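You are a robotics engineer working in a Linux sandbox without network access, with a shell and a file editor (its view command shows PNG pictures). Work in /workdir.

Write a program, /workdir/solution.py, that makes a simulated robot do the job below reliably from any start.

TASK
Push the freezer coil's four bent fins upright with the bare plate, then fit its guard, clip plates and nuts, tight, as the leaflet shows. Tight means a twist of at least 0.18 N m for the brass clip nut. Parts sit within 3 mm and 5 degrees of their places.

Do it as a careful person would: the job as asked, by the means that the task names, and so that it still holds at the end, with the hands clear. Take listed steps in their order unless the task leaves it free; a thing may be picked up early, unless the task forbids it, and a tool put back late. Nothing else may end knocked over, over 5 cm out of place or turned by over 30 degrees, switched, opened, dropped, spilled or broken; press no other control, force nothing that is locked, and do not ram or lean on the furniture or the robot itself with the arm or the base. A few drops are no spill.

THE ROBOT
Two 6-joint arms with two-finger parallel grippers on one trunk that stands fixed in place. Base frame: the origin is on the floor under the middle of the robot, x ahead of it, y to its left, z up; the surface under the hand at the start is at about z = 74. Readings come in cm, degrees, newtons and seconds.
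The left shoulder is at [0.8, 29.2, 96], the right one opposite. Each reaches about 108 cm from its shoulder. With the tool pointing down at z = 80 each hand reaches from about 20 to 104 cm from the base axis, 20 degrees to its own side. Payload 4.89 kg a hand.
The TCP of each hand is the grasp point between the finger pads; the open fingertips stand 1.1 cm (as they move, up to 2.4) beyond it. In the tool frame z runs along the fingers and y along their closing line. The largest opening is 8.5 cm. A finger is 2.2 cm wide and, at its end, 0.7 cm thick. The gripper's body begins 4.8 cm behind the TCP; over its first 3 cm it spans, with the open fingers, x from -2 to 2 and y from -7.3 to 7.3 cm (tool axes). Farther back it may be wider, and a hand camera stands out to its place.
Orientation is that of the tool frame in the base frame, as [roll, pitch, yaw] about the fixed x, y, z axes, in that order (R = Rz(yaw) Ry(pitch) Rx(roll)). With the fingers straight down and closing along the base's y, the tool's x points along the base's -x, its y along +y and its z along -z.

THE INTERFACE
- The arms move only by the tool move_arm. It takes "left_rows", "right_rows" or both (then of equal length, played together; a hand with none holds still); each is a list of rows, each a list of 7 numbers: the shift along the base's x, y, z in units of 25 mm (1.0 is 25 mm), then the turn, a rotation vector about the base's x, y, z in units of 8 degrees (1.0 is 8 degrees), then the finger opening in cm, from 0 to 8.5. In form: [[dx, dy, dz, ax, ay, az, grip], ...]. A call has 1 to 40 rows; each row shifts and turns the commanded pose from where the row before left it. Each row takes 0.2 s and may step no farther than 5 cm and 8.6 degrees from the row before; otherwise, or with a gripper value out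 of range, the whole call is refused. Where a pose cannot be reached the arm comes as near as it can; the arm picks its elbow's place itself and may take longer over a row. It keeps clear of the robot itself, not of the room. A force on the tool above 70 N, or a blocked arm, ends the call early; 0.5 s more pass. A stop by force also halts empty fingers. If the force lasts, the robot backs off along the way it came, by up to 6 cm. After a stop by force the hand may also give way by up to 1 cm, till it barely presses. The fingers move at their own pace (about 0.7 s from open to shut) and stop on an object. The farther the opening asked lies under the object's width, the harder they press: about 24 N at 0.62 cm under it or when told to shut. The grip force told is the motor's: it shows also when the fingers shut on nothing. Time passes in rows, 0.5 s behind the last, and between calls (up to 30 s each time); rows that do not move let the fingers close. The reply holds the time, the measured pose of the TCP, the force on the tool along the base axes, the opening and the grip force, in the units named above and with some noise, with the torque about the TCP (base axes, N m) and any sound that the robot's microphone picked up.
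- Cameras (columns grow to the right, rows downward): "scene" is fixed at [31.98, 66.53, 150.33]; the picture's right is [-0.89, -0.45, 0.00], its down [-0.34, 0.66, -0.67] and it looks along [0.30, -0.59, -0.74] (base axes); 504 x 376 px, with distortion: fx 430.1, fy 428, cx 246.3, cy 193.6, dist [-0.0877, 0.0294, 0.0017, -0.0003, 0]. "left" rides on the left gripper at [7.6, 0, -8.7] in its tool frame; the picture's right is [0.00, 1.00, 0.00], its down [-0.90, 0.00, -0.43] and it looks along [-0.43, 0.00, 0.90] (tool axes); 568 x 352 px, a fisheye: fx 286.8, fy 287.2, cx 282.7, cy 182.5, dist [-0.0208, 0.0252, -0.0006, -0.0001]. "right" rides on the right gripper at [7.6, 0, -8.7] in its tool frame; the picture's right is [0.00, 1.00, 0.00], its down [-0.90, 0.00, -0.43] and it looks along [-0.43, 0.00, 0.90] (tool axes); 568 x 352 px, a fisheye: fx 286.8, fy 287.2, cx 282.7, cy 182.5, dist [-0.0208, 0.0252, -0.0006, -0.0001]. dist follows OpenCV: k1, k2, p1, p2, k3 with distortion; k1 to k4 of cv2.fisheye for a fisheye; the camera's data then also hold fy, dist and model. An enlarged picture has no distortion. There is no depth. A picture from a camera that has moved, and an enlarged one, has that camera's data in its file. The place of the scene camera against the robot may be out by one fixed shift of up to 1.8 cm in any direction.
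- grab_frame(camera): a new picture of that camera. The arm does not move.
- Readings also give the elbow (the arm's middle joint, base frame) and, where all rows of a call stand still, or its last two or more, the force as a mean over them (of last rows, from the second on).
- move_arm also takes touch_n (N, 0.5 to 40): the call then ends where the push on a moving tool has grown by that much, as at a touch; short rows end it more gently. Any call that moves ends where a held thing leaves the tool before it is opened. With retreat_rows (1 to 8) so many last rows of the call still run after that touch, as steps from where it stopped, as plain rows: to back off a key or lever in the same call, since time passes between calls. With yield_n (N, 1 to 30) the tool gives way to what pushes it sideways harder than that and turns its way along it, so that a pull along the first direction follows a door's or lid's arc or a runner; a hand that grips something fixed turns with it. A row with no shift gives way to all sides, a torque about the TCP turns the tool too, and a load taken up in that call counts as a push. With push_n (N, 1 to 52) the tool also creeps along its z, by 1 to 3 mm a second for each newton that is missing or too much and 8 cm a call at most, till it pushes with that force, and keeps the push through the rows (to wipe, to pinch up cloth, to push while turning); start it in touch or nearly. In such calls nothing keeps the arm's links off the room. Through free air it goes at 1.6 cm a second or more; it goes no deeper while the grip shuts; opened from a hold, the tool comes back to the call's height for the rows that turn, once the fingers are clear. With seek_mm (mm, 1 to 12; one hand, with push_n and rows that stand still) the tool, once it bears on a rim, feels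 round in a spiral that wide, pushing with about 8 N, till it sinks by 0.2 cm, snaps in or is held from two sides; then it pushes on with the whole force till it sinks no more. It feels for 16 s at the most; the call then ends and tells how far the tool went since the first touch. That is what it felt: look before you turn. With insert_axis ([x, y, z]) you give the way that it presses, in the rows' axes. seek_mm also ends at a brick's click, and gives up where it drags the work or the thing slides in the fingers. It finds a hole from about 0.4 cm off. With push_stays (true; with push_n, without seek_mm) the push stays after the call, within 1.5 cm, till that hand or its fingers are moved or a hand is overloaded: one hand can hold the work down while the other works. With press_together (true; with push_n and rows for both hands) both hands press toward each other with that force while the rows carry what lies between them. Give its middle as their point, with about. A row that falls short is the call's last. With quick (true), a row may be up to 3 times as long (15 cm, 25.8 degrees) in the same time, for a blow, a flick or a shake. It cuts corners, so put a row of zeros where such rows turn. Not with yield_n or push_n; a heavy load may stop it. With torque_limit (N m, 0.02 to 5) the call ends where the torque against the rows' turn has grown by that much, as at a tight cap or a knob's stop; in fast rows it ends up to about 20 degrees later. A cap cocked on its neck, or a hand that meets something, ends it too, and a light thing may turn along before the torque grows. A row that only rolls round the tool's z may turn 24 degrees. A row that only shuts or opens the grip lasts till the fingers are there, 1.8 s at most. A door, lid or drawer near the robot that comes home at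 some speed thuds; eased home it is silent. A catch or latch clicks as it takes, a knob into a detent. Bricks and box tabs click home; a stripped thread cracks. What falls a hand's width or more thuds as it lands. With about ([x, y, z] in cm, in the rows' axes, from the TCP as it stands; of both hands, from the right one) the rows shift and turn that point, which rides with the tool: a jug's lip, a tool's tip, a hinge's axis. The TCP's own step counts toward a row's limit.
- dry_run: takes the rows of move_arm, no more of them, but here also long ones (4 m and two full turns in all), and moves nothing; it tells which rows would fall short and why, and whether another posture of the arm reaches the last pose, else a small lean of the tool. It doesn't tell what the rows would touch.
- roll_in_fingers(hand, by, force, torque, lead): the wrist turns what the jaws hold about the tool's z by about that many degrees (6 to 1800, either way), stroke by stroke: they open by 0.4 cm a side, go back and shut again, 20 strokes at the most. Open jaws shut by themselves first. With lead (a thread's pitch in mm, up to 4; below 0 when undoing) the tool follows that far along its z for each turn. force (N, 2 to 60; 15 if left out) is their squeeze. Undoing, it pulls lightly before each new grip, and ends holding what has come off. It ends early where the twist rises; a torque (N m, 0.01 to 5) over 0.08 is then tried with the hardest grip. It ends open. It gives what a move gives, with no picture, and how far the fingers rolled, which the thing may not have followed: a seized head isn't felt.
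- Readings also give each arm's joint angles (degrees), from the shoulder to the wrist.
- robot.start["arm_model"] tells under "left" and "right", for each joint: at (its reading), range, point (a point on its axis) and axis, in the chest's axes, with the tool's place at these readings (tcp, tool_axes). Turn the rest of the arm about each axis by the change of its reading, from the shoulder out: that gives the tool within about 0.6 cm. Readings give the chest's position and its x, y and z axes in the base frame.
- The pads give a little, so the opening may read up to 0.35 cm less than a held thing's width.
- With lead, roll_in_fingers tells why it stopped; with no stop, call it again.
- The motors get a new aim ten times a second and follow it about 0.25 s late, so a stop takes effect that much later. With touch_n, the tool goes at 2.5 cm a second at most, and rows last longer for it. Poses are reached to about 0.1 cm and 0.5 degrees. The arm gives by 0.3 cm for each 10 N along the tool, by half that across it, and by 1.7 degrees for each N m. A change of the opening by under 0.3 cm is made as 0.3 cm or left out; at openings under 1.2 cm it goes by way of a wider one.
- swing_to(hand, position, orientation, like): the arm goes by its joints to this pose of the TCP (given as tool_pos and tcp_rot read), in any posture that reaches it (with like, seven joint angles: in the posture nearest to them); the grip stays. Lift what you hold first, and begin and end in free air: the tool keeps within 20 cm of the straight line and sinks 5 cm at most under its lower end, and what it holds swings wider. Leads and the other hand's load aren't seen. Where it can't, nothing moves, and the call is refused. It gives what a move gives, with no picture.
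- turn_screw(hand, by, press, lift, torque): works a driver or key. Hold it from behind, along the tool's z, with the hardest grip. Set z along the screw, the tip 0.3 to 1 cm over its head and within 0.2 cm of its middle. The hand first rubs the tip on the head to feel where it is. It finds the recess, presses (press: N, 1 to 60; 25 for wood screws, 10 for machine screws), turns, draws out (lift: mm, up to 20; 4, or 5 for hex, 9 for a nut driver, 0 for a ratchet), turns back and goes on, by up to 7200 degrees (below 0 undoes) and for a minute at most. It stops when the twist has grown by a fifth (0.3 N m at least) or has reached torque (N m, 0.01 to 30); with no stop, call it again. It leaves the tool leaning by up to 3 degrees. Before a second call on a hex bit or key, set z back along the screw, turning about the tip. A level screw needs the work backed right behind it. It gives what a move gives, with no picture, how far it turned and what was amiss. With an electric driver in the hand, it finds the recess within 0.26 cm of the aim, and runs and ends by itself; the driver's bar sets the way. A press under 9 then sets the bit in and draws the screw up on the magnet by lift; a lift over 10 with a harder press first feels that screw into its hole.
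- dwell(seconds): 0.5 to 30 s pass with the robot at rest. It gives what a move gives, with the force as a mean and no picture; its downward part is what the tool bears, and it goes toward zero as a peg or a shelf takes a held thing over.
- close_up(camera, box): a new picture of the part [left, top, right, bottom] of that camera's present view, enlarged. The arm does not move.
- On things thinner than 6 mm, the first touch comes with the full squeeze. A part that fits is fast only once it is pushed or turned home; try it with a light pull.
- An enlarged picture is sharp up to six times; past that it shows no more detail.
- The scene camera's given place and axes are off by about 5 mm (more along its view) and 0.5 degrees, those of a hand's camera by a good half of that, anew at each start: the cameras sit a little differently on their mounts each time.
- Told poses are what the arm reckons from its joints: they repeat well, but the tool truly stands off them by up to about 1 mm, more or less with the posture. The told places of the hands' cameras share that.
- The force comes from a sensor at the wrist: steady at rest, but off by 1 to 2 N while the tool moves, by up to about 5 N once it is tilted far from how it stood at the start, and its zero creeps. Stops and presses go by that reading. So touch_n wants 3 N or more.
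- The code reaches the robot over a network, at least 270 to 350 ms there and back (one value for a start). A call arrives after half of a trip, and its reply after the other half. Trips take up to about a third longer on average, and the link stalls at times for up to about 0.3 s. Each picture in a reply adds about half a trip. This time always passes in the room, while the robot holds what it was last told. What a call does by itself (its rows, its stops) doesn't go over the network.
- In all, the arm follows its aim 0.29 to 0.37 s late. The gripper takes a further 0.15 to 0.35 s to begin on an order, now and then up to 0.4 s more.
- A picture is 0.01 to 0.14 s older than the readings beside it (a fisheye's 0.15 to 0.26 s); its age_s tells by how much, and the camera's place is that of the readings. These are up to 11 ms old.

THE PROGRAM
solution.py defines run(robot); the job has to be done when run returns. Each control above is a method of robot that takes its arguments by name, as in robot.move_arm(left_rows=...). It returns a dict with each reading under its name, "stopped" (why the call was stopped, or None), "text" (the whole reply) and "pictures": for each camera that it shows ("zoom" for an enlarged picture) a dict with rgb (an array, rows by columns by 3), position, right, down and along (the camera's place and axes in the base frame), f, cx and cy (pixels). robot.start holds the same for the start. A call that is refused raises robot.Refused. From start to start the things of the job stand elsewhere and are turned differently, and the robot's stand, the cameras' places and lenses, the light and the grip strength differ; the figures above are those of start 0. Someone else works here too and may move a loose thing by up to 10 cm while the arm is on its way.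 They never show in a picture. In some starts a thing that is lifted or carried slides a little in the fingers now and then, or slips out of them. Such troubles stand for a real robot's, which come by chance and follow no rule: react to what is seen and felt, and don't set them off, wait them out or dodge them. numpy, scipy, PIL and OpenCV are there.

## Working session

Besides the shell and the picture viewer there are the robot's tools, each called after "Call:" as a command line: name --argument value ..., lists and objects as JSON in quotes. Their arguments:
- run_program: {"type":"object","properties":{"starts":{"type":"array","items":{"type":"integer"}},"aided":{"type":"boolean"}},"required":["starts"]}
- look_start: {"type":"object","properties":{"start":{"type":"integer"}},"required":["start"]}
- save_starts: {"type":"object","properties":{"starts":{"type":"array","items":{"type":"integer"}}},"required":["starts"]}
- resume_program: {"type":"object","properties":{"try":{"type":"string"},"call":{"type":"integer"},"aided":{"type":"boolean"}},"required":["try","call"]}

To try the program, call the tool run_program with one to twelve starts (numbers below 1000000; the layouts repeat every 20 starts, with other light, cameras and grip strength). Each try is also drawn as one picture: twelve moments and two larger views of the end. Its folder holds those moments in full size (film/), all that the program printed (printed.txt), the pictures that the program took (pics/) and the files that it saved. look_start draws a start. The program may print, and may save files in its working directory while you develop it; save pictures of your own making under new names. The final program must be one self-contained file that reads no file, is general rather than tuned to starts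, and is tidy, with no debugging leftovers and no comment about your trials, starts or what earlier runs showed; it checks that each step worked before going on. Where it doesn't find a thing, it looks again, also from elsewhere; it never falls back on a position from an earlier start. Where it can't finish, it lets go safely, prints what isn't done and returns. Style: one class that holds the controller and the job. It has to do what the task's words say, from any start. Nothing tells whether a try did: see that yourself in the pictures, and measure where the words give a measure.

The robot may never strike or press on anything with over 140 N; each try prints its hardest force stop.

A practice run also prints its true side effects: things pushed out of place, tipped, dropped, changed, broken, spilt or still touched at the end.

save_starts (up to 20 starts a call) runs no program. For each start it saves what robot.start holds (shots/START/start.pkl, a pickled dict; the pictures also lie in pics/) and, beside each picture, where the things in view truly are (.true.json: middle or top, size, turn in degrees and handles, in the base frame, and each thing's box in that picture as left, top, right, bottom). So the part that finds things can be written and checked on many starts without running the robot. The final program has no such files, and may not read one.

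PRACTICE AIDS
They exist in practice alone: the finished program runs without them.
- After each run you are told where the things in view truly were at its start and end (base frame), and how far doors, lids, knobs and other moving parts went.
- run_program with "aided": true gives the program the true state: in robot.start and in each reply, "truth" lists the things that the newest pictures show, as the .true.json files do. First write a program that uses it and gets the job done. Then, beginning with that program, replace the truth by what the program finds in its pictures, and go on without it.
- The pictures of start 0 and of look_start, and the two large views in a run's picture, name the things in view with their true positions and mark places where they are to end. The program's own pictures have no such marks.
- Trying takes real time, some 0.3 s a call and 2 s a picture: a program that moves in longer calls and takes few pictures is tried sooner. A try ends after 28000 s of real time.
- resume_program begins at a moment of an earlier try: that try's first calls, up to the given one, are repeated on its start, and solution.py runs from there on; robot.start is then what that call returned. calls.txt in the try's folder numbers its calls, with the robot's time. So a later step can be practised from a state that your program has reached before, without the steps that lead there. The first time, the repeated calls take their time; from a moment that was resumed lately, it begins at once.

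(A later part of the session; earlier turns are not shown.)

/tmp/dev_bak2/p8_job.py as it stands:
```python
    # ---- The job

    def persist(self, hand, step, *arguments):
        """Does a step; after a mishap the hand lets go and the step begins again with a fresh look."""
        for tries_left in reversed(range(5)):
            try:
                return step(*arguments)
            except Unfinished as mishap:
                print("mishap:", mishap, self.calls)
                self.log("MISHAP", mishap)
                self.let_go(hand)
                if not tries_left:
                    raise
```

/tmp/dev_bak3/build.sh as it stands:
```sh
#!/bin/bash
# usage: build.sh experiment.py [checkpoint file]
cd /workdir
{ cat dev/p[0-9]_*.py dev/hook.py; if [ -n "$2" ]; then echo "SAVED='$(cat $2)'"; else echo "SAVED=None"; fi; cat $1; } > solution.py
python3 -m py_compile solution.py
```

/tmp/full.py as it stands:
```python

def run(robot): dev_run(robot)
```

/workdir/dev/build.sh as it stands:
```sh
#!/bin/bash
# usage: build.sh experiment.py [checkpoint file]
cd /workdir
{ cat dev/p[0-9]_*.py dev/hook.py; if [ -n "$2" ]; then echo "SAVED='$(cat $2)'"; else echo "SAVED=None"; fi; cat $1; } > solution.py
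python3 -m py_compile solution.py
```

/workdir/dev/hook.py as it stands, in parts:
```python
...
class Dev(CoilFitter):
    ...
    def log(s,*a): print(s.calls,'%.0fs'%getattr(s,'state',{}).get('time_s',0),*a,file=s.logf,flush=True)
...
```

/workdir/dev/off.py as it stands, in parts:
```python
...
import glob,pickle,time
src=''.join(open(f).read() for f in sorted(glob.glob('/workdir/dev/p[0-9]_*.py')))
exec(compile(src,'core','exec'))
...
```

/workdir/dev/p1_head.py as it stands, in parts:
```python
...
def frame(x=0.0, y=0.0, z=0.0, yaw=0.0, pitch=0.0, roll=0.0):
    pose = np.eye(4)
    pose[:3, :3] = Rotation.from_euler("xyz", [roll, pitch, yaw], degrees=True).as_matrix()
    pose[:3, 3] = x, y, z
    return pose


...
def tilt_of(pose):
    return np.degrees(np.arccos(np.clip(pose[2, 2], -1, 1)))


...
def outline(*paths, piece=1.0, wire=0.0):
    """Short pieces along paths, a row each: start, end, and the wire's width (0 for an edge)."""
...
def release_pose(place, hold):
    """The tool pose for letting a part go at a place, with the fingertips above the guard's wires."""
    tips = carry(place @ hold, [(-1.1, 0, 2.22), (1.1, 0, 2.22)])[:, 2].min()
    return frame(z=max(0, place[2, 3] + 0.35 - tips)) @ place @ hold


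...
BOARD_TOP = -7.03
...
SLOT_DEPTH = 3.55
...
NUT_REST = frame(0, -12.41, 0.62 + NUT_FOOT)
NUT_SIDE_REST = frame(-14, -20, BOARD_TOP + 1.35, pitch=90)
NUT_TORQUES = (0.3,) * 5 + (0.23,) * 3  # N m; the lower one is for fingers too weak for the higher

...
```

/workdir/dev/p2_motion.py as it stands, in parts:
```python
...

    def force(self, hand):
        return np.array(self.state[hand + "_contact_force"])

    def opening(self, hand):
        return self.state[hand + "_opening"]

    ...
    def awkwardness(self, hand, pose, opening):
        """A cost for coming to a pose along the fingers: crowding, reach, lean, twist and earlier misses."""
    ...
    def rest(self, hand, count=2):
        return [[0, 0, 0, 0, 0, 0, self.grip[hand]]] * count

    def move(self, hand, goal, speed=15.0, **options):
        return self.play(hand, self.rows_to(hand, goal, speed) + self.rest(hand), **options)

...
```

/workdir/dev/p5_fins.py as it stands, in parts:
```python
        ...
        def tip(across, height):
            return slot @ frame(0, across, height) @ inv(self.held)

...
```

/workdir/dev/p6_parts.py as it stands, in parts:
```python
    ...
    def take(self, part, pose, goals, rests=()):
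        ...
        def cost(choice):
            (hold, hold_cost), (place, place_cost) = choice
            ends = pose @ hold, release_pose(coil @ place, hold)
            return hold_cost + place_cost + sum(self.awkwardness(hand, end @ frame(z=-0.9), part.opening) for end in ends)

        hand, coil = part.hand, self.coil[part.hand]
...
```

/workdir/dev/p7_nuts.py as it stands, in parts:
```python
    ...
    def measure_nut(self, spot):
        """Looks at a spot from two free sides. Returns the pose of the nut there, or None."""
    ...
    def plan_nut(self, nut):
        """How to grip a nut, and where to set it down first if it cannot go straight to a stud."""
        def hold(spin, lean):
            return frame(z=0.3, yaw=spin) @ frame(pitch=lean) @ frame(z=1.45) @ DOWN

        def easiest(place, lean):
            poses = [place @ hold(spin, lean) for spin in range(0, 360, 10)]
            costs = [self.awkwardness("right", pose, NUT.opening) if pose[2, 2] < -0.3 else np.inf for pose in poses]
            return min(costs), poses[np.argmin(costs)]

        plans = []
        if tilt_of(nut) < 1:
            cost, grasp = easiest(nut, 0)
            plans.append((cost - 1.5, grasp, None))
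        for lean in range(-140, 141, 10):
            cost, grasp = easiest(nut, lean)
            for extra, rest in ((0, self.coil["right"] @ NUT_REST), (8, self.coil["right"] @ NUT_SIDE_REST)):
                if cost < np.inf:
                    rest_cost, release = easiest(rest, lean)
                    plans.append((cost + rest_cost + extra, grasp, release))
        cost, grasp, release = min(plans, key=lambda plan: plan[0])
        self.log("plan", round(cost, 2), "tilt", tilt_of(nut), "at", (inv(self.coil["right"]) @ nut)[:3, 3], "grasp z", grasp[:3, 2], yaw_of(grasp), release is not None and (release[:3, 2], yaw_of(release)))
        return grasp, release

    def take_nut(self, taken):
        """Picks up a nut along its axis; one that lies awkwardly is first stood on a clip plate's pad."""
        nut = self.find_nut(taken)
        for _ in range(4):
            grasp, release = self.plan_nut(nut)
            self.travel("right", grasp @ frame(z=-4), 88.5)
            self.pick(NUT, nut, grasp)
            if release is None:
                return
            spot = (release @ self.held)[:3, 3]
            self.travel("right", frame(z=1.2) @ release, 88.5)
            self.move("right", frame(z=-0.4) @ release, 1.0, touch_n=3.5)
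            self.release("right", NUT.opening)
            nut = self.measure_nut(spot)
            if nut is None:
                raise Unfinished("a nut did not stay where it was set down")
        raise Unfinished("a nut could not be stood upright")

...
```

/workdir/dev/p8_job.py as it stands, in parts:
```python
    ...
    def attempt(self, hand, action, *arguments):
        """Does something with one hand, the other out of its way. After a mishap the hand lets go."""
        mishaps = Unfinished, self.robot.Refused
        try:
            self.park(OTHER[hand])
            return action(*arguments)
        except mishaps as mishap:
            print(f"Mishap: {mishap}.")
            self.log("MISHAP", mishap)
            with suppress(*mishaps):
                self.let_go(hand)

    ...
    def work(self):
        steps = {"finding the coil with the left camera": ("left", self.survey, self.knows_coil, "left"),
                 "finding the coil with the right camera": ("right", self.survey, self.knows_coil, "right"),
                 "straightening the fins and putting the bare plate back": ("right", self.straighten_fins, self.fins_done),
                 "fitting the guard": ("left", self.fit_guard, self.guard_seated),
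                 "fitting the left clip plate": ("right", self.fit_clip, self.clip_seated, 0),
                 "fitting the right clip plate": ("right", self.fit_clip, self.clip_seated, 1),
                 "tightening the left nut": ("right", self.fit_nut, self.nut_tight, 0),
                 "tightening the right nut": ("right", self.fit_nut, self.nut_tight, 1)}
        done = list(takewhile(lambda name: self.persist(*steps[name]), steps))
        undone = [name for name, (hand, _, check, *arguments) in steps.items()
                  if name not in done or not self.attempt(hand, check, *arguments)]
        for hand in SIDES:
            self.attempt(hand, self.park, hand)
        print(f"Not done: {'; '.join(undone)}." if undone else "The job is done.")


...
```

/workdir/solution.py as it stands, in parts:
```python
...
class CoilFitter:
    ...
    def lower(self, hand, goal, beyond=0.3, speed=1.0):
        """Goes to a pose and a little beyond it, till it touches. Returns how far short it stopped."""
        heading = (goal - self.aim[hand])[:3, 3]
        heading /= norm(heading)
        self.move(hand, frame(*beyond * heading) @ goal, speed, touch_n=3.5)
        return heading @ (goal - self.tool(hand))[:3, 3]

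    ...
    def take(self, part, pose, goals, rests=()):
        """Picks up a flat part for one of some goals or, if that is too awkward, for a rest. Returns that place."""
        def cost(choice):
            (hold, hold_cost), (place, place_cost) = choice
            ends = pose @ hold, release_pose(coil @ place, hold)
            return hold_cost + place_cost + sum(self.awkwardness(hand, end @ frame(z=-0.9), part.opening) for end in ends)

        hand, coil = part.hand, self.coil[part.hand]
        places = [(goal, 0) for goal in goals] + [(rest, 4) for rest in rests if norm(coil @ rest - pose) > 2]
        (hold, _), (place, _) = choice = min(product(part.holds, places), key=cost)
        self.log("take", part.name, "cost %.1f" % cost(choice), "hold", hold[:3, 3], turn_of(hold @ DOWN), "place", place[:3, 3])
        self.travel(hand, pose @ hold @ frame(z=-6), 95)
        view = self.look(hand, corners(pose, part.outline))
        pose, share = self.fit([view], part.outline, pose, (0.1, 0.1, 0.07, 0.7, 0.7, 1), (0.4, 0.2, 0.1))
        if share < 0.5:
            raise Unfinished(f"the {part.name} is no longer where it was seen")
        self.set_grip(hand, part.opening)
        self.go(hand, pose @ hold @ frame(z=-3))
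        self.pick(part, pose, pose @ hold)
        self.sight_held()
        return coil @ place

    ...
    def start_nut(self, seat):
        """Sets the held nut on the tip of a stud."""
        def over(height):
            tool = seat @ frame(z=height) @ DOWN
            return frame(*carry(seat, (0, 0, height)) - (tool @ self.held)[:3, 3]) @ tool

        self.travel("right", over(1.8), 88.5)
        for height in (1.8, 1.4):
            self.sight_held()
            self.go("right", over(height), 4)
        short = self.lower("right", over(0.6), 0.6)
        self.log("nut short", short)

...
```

```bash
cd /workdir; cp -r dev /tmp/dev_bak4; python3 - <<'E'
import re
p='dev/p7_nuts.py'; s=open(p).read()
a=s.index("        plans = []\n        if tilt_of(nut) < 1:"); b=s.index("    def take_nut")
s=s[:a]+'''        def transfer(rest):
            ends = [(*easiest(nut, lean), *easiest(rest, lean)) for lean in range(-140, 141, 10)]
            first, grasp, second, release = min(ends, key=lambda end: end[0] + end[2])
            return SimpleNamespace(cost=first + second, grasp=grasp, release=release, spot=rest[:3, 3])

        upright = transfer(self.coil["right"] @ NUT_REST)
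        cost, grasp = easiest(nut, 0)
        self.log("plan", round(upright.cost, 2), round(cost, 2), "tilt", tilt_of(nut), "at", (inv(self.coil["right"]) @ nut)[:3, 3], nut[:3, 2])
        if tilt_of(nut) < 1 and cost < upright.cost + 1.5:
            return grasp, None
        if upright.cost > NUT_DETOUR:
            for side in sorted((transfer(self.coil["right"] @ rest) for rest in NUT_SIDE_RESTS), key=lambda plan: plan.cost):
                self.log("side rest", side.cost, side.spot)
                if side.cost + NUT_DETOUR < upright.cost and self.measure_nut(side.spot) is None:
                    return side.grasp, side.release
        return upright.grasp, upright.release

'''+s[b:]
open(p,'w').write(s)
p='dev/p1_head.py'; s=open(p).read()
s=s.replace('''NUT_SIDE_REST = frame(-14, -20, BOARD_TOP + 1.35, pitch=90)
''','''NUT_SIDE_RESTS = [frame(x, y, BOARD_TOP + 1.35, yaw, 90) for x, y, yaw in ((-11, -24, 0), (3, -34, -90))]
NUT_DETOUR = 8  # the cost of laying a nut on its side before it is stood on its rest
''')
open(p,'w').write(s)
E
dev/build.sh /tmp/full.py runs/025_start107/ck_6.txt; sed -n 285,289p runs/025_start107/calls.txt
```

```text
285 717.8 s move_arm
286 719.6 s move_arm
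287 719.9 s close_up
288 722.2 s move_arm
289 724.6 s move_arm
```

Call:
resume_program --try "025_start107" --call 287

```text
start 107: the program ran to its end; ended at 1395 s after 159 calls; force stops 0; side effects: none; picture: runs/026_start107/film.png
truly, at the start (base frame, cm): wire guard middle [43.3, 54.4, 76.2], turned 7.0 degrees; padded clip plate middle [51.3, -0.1, 78.0], turned 9.0 degrees; padded clip plate middle [52.6, -9.0, 78.0], turned 9.0 degrees; brass clip nut middle [33.9, -7.1, 75.7], turned 84.0 degrees; brass clip nut middle [28.0, 4.3, 75.3], turned 102.0 degrees; second bent freezer fin middle [49.0, 22.6, 80.7], turned to 22.0 degrees (shut 0.0, open 33.0); first bent freezer fin middle [39.9, 24.6, 80.7], turned to 22.0 degrees (shut 0.0, open 33.0); standing bare plate middle [38.3, -10.9, 82.1], turned 99.0 degrees; third bent freezer fin middle [42.1, 18.5, 80.7], turned to 22.0 degrees (shut 0.0, open 33.0); freezer coil middle [45.0, 20.7, 78.9], turned -81.0 degrees; fourth bent freezer fin middle [49.4, 16.0, 80.7], turned to 22.0 degrees (shut 0.0, open 33.0); green kit board middle [42.6, 20.3, 76.2], turned -81.0 degrees; freezer coil leaflet middle [73.2, 20.9, 87.3], turned -78.0 degrees; folded work shirt middle [54.1, -36.0, 76.9], turned -80.0 degrees; folded work shirt middle [55.7, -35.3, 74.9], turned -83.0 degrees
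truly, at the end (base frame, cm): wire guard middle [45.0, 20.7, 83.2], turned -81.0 degrees; padded clip plate middle [40.0, 32.4, 82.2], turned 9.0 degrees; padded clip plate middle [43.8, 7.8, 82.2], turned 8.0 degrees; brass clip nut middle [40.9, 7.5, 82.9], turned 1.0 degrees; brass clip nut middle [37.1, 32.0, 82.9], turned 30.0 degrees; standing bare plate middle [38.2, -10.9, 82.1], turned 99.0 degrees; short return bend middle [49.7, 75.7, 76.7], turned -81.0 degrees; folded work shirt middle [54.1, -36.0, 76.9], turned -80.0 degrees; short return bend middle [48.6, 83.2, 76.7], turned -81.0 degrees; short return bend middle [55.2, 76.5, 76.7], turned -81.0 degrees; folded work shirt middle [55.7, -35.3, 74.9], turned -83.0 degrees; short return bend middle [54.0, 84.1, 76.7], turned -81.0 degrees; tall crossover bend middle [60.0, 81.1, 77.6], turned -81.0 degrees; collared gas stub middle [65.9, 79.0, 77.4], turned 99.0 degrees; necked liquid stub middle [65.0, 84.9, 77.1], turned 99.0 degrees
truly, parts that move: second bent freezer fin turns from 0 (shut) to 33 (open) degrees: 22 at the start, 0.7 to 22 on the way, 0.7 at the end; first bent freezer fin turns from 0 (shut) to 33 (open) degrees: 22 at the start, 0 to 22 on the way, 0 at the end; third bent freezer fin turns from 0 (shut) to 33 (open) degrees: 22 at the start, -0.8 to 22 on the way, -0.8 at the end; fourth bent freezer fin turns from 0 (shut) to 33 (open) degrees: 22 at the start, -0.6 to 22 on the way, -0.6 at the end
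The job is done.
446 1395.0
```

```bash
cd /workdir; grep "plan \|MISHAP\|side rest\|nut height\|nut short" runs/026_start107/log.txt | cut -c1-220
```

```text
302 749s plan 28.41 inf tilt 94.09070617432572 at [-19.56 -13.57  -6.35] [-0.98 -0.19 -0.07]
302 749s side rest 0.1994370643359306 [ 53.17 -12.49  76.16]
323 805s plan 4.83 inf tilt 89.69925755982105 at [  2.85 -33.99  -5.58] [ 0.16 -0.99  0.01]
339 856s plan 0.0 0.0 tilt 0.00035522011562458006 at [ -0.05 -12.23   1.84] [ 0. -0.  1.]
352 886s nut short 0.19395735158144234
357 958s nut height 0.36620330414520197 False
362 1031s nut height 0.14187910461043884 False
367 1076s nut height 0.11503213618880181 True
387 1110s plan 0.26 0.86 tilt 0.00013191562643621947 at [-15.25 -25.73  -5.79] [-0. -0.  1.]
400 1142s nut short 0.17451230270210946
405 1215s nut height 0.4283098466538888 False
410 1288s nut height 0.11375850731623416 False
415 1321s nut height 0.16230022288253565 True
```

```bash
cd /workdir; sed -i 's/mishaps = Unfinished, self.robot.Refused$/mishaps = Unfinished, self.robot.Refused, ValueError, cv2.error/' dev/p8_job.py
cat > dev/final.py <<'E'
import glob,re,ast,subprocess
src=''.join(open(f).read() for f in sorted(glob.glob('/workdir/dev/p[0-9]_*.py')))
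src=''.join(l for l in src.splitlines(True) if 'self.log(' not in l)
for a,b in (('        short = self.lower("right", over(0.6), 0.6)','        self.lower("right", over(0.6), 0.6)'),
            ('(place, _) = choice = min(','(place, _) = min(')):
    assert src.count(a)==1,a
    src=src.replace(a,b)
open('/workdir/solution.py','w').write(src)
tree=ast.parse(src)
print('lines',src.count('\n'),'longest',max(map(len,src.splitlines())),'over 120:',[i+1 for i,l in enumerate(src.splitlines()) if len(l)>120])
words=re.findall(r'[A-Za-z_]\w*',src)
names={n.name for n in ast.walk(tree) if isinstance(n,(ast.FunctionDef,ast.ClassDef))}|{t.id for n in tree.body if isinstance(n,ast.Assign) for t in n.targets}|{(a.asname or a.name) for n in tree.body if isinstance(n,(ast.Import,ast.ImportFrom)) for a in n.names}
print('unused',[n for n in names if words.count(n)<2])
for f in ast.walk(tree):
    if isinstance(f,ast.FunctionDef):
        st={n.id for n in ast.walk(f) if isinstance(n,ast.Name) and isinstance(n.ctx,ast.Store)}|{a.arg for a in f.args.args}
        ld={n.id for n in ast.walk(f) if isinstance(n,ast.Name) and isinstance(n.ctx,ast.Load)}
        if st-ld-{'_','self'}: print(f.name,st-ld-{'_','self'})
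E
python3 dev/final.py; awk 'length>120{print FILENAME":"FNR": "$0}' dev/p[0-9]_*.py | grep -v self.log
```

```text
lines 1276 longest 125 over 120: [173, 305, 801, 822, 960, 1153, 1261]
unused ['force', '__init__']
dev/p1_head.py:173:     outline=outline(*[[(-4.17, 0, 0.1), (-4.17, s * 1.61, 0.1), (-3.78, s * 2, 0.1), (2.7, s * 2, 0.1)] for s in (1, -1)],
dev/p2_motion.py:57:         return max(x, 25, *[base[0] + np.sqrt(max(0, radius ** 2 - (y - base[1]) ** 2)) for base, radius in circles]) - x
dev/p5_fins.py:15:             if self.move("right", plate @ inv(self.held), speed, touch_n=4) or abs(self.opening("right") - opening) > 0.11:
dev/p5_fins.py:36:                 if self.lower("right", tip(across, -0.7), 0) < 0.15 and self.lower("right", tip(across, -SLOT_DEPTH)) < 2:
dev/p6_parts.py:8:             return hold_cost + place_cost + sum(self.awkwardness(hand, end @ frame(z=-0.9), part.opening) for end in ends)
dev/p7_nuts.py:134:             for side in sorted((transfer(self.coil["right"] @ rest) for rest in NUT_SIDE_RESTS), key=lambda plan: plan.cost):
dev/p8_job.py:27:                  "straightening the fins and putting the bare plate back": ("right", self.straighten_fins, self.fins_done),
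```

```bash
cd /workdir; python3 - <<'E'
def rep(p,a,b):
    s=open(p).read(); assert s.count(a)==1,(p,a); open(p,'w').write(s.replace(a,b))
rep('dev/p1_head.py','''    outline=outline(*[[(-4.17, 0, 0.1), (-4.17, s * 1.61, 0.1), (-3.78, s * 2, 0.1), (2.7, s * 2, 0.1)] for s in (1, -1)],
''','''    outline=outline(*[[(x, s * y, 0.1) for x, y in ((-4.17, 0), (-4.17, 1.61), (-3.78, 2), (2.7, 2))] for s in (1, -1)],
''')
rep('dev/p2_motion.py','''        return max(x, 25, *[base[0] + np.sqrt(max(0, radius ** 2 - (y - base[1]) ** 2)) for base, radius in circles]) - x
''','''        limits = [base[0] + np.sqrt(max(0, radius ** 2 - (y - base[1]) ** 2)) for base, radius in circles]
        return max(x, 25, *limits) - x
''')
rep('dev/p2_motion.py','''    def force(self, hand):
        return np.array(self.state[hand + "_contact_force"])

''','')
rep('dev/p5_fins.py','''            if self.move("right", plate @ inv(self.held), speed, touch_n=4) or abs(self.opening("right") - opening) > 0.11:
''','''            stopped = self.move("right", plate @ inv(self.held), speed, touch_n=4)
            if stopped or abs(self.opening("right") - opening) > 0.11:
''')
rep('dev/p5_fins.py','''                if self.lower("right", tip(across, -0.7), 0) < 0.15 and self.lower("right", tip(across, -SLOT_DEPTH)) < 2:
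''','''                entered = self.lower("right", tip(across, -0.7), 0) < 0.15
                if entered and self.lower("right", tip(across, -SLOT_DEPTH)) < 2:
''')
rep('dev/p6_parts.py','''            ends = pose @ hold, release_pose(coil @ place, hold)
            return hold_cost + place_cost + sum(self.awkwardness(hand, end @ frame(z=-0.9), part.opening) for end in ends)
''','''            ends = np.array([pose @ hold, release_pose(coil @ place, hold)]) @ frame(z=-0.9)
            return hold_cost + place_cost + sum(self.awkwardness(hand, end, part.opening) for end in ends)
''')
rep('dev/p7_nuts.py','''            for side in sorted((transfer(self.coil["right"] @ rest) for rest in NUT_SIDE_RESTS), key=lambda plan: plan.cost):
''','''            for side in sorted(map(transfer, self.coil["right"] @ NUT_SIDE_RESTS), key=lambda plan: plan.cost):
''')
s=open('dev/p8_job.py').read()
a=s.index('        steps = {'); b=s.index('        done = ')
s=s[:a]+'''        steps = {
            "finding the coil with the left camera": ("left", self.survey, self.knows_coil, "left"),
            "finding the coil with the right camera": ("right", self.survey, self.knows_coil, "right"),
            "straightening the fins and putting the bare plate back": ("right", self.straighten_fins, self.fins_done),
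            "fitting the guard": ("left", self.fit_guard, self.guard_seated),
            "fitting the left clip plate": ("right", self.fit_clip, self.clip_seated, 0),
            "fitting the right clip plate": ("right", self.fit_clip, self.clip_seated, 1),
            "tightening the left nut": ("right", self.fit_nut, self.nut_tight, 0),
            "tightening the right nut": ("right", self.fit_nut, self.nut_tight, 1)}
'''+s[b:]
open('dev/p8_job.py','w').write(s)
E
grep -n "s.force\|self.force" dev/*.py; python3 dev/final.py
```

```text
lines 1277 longest 120 over 120: []
unused ['__init__']
```

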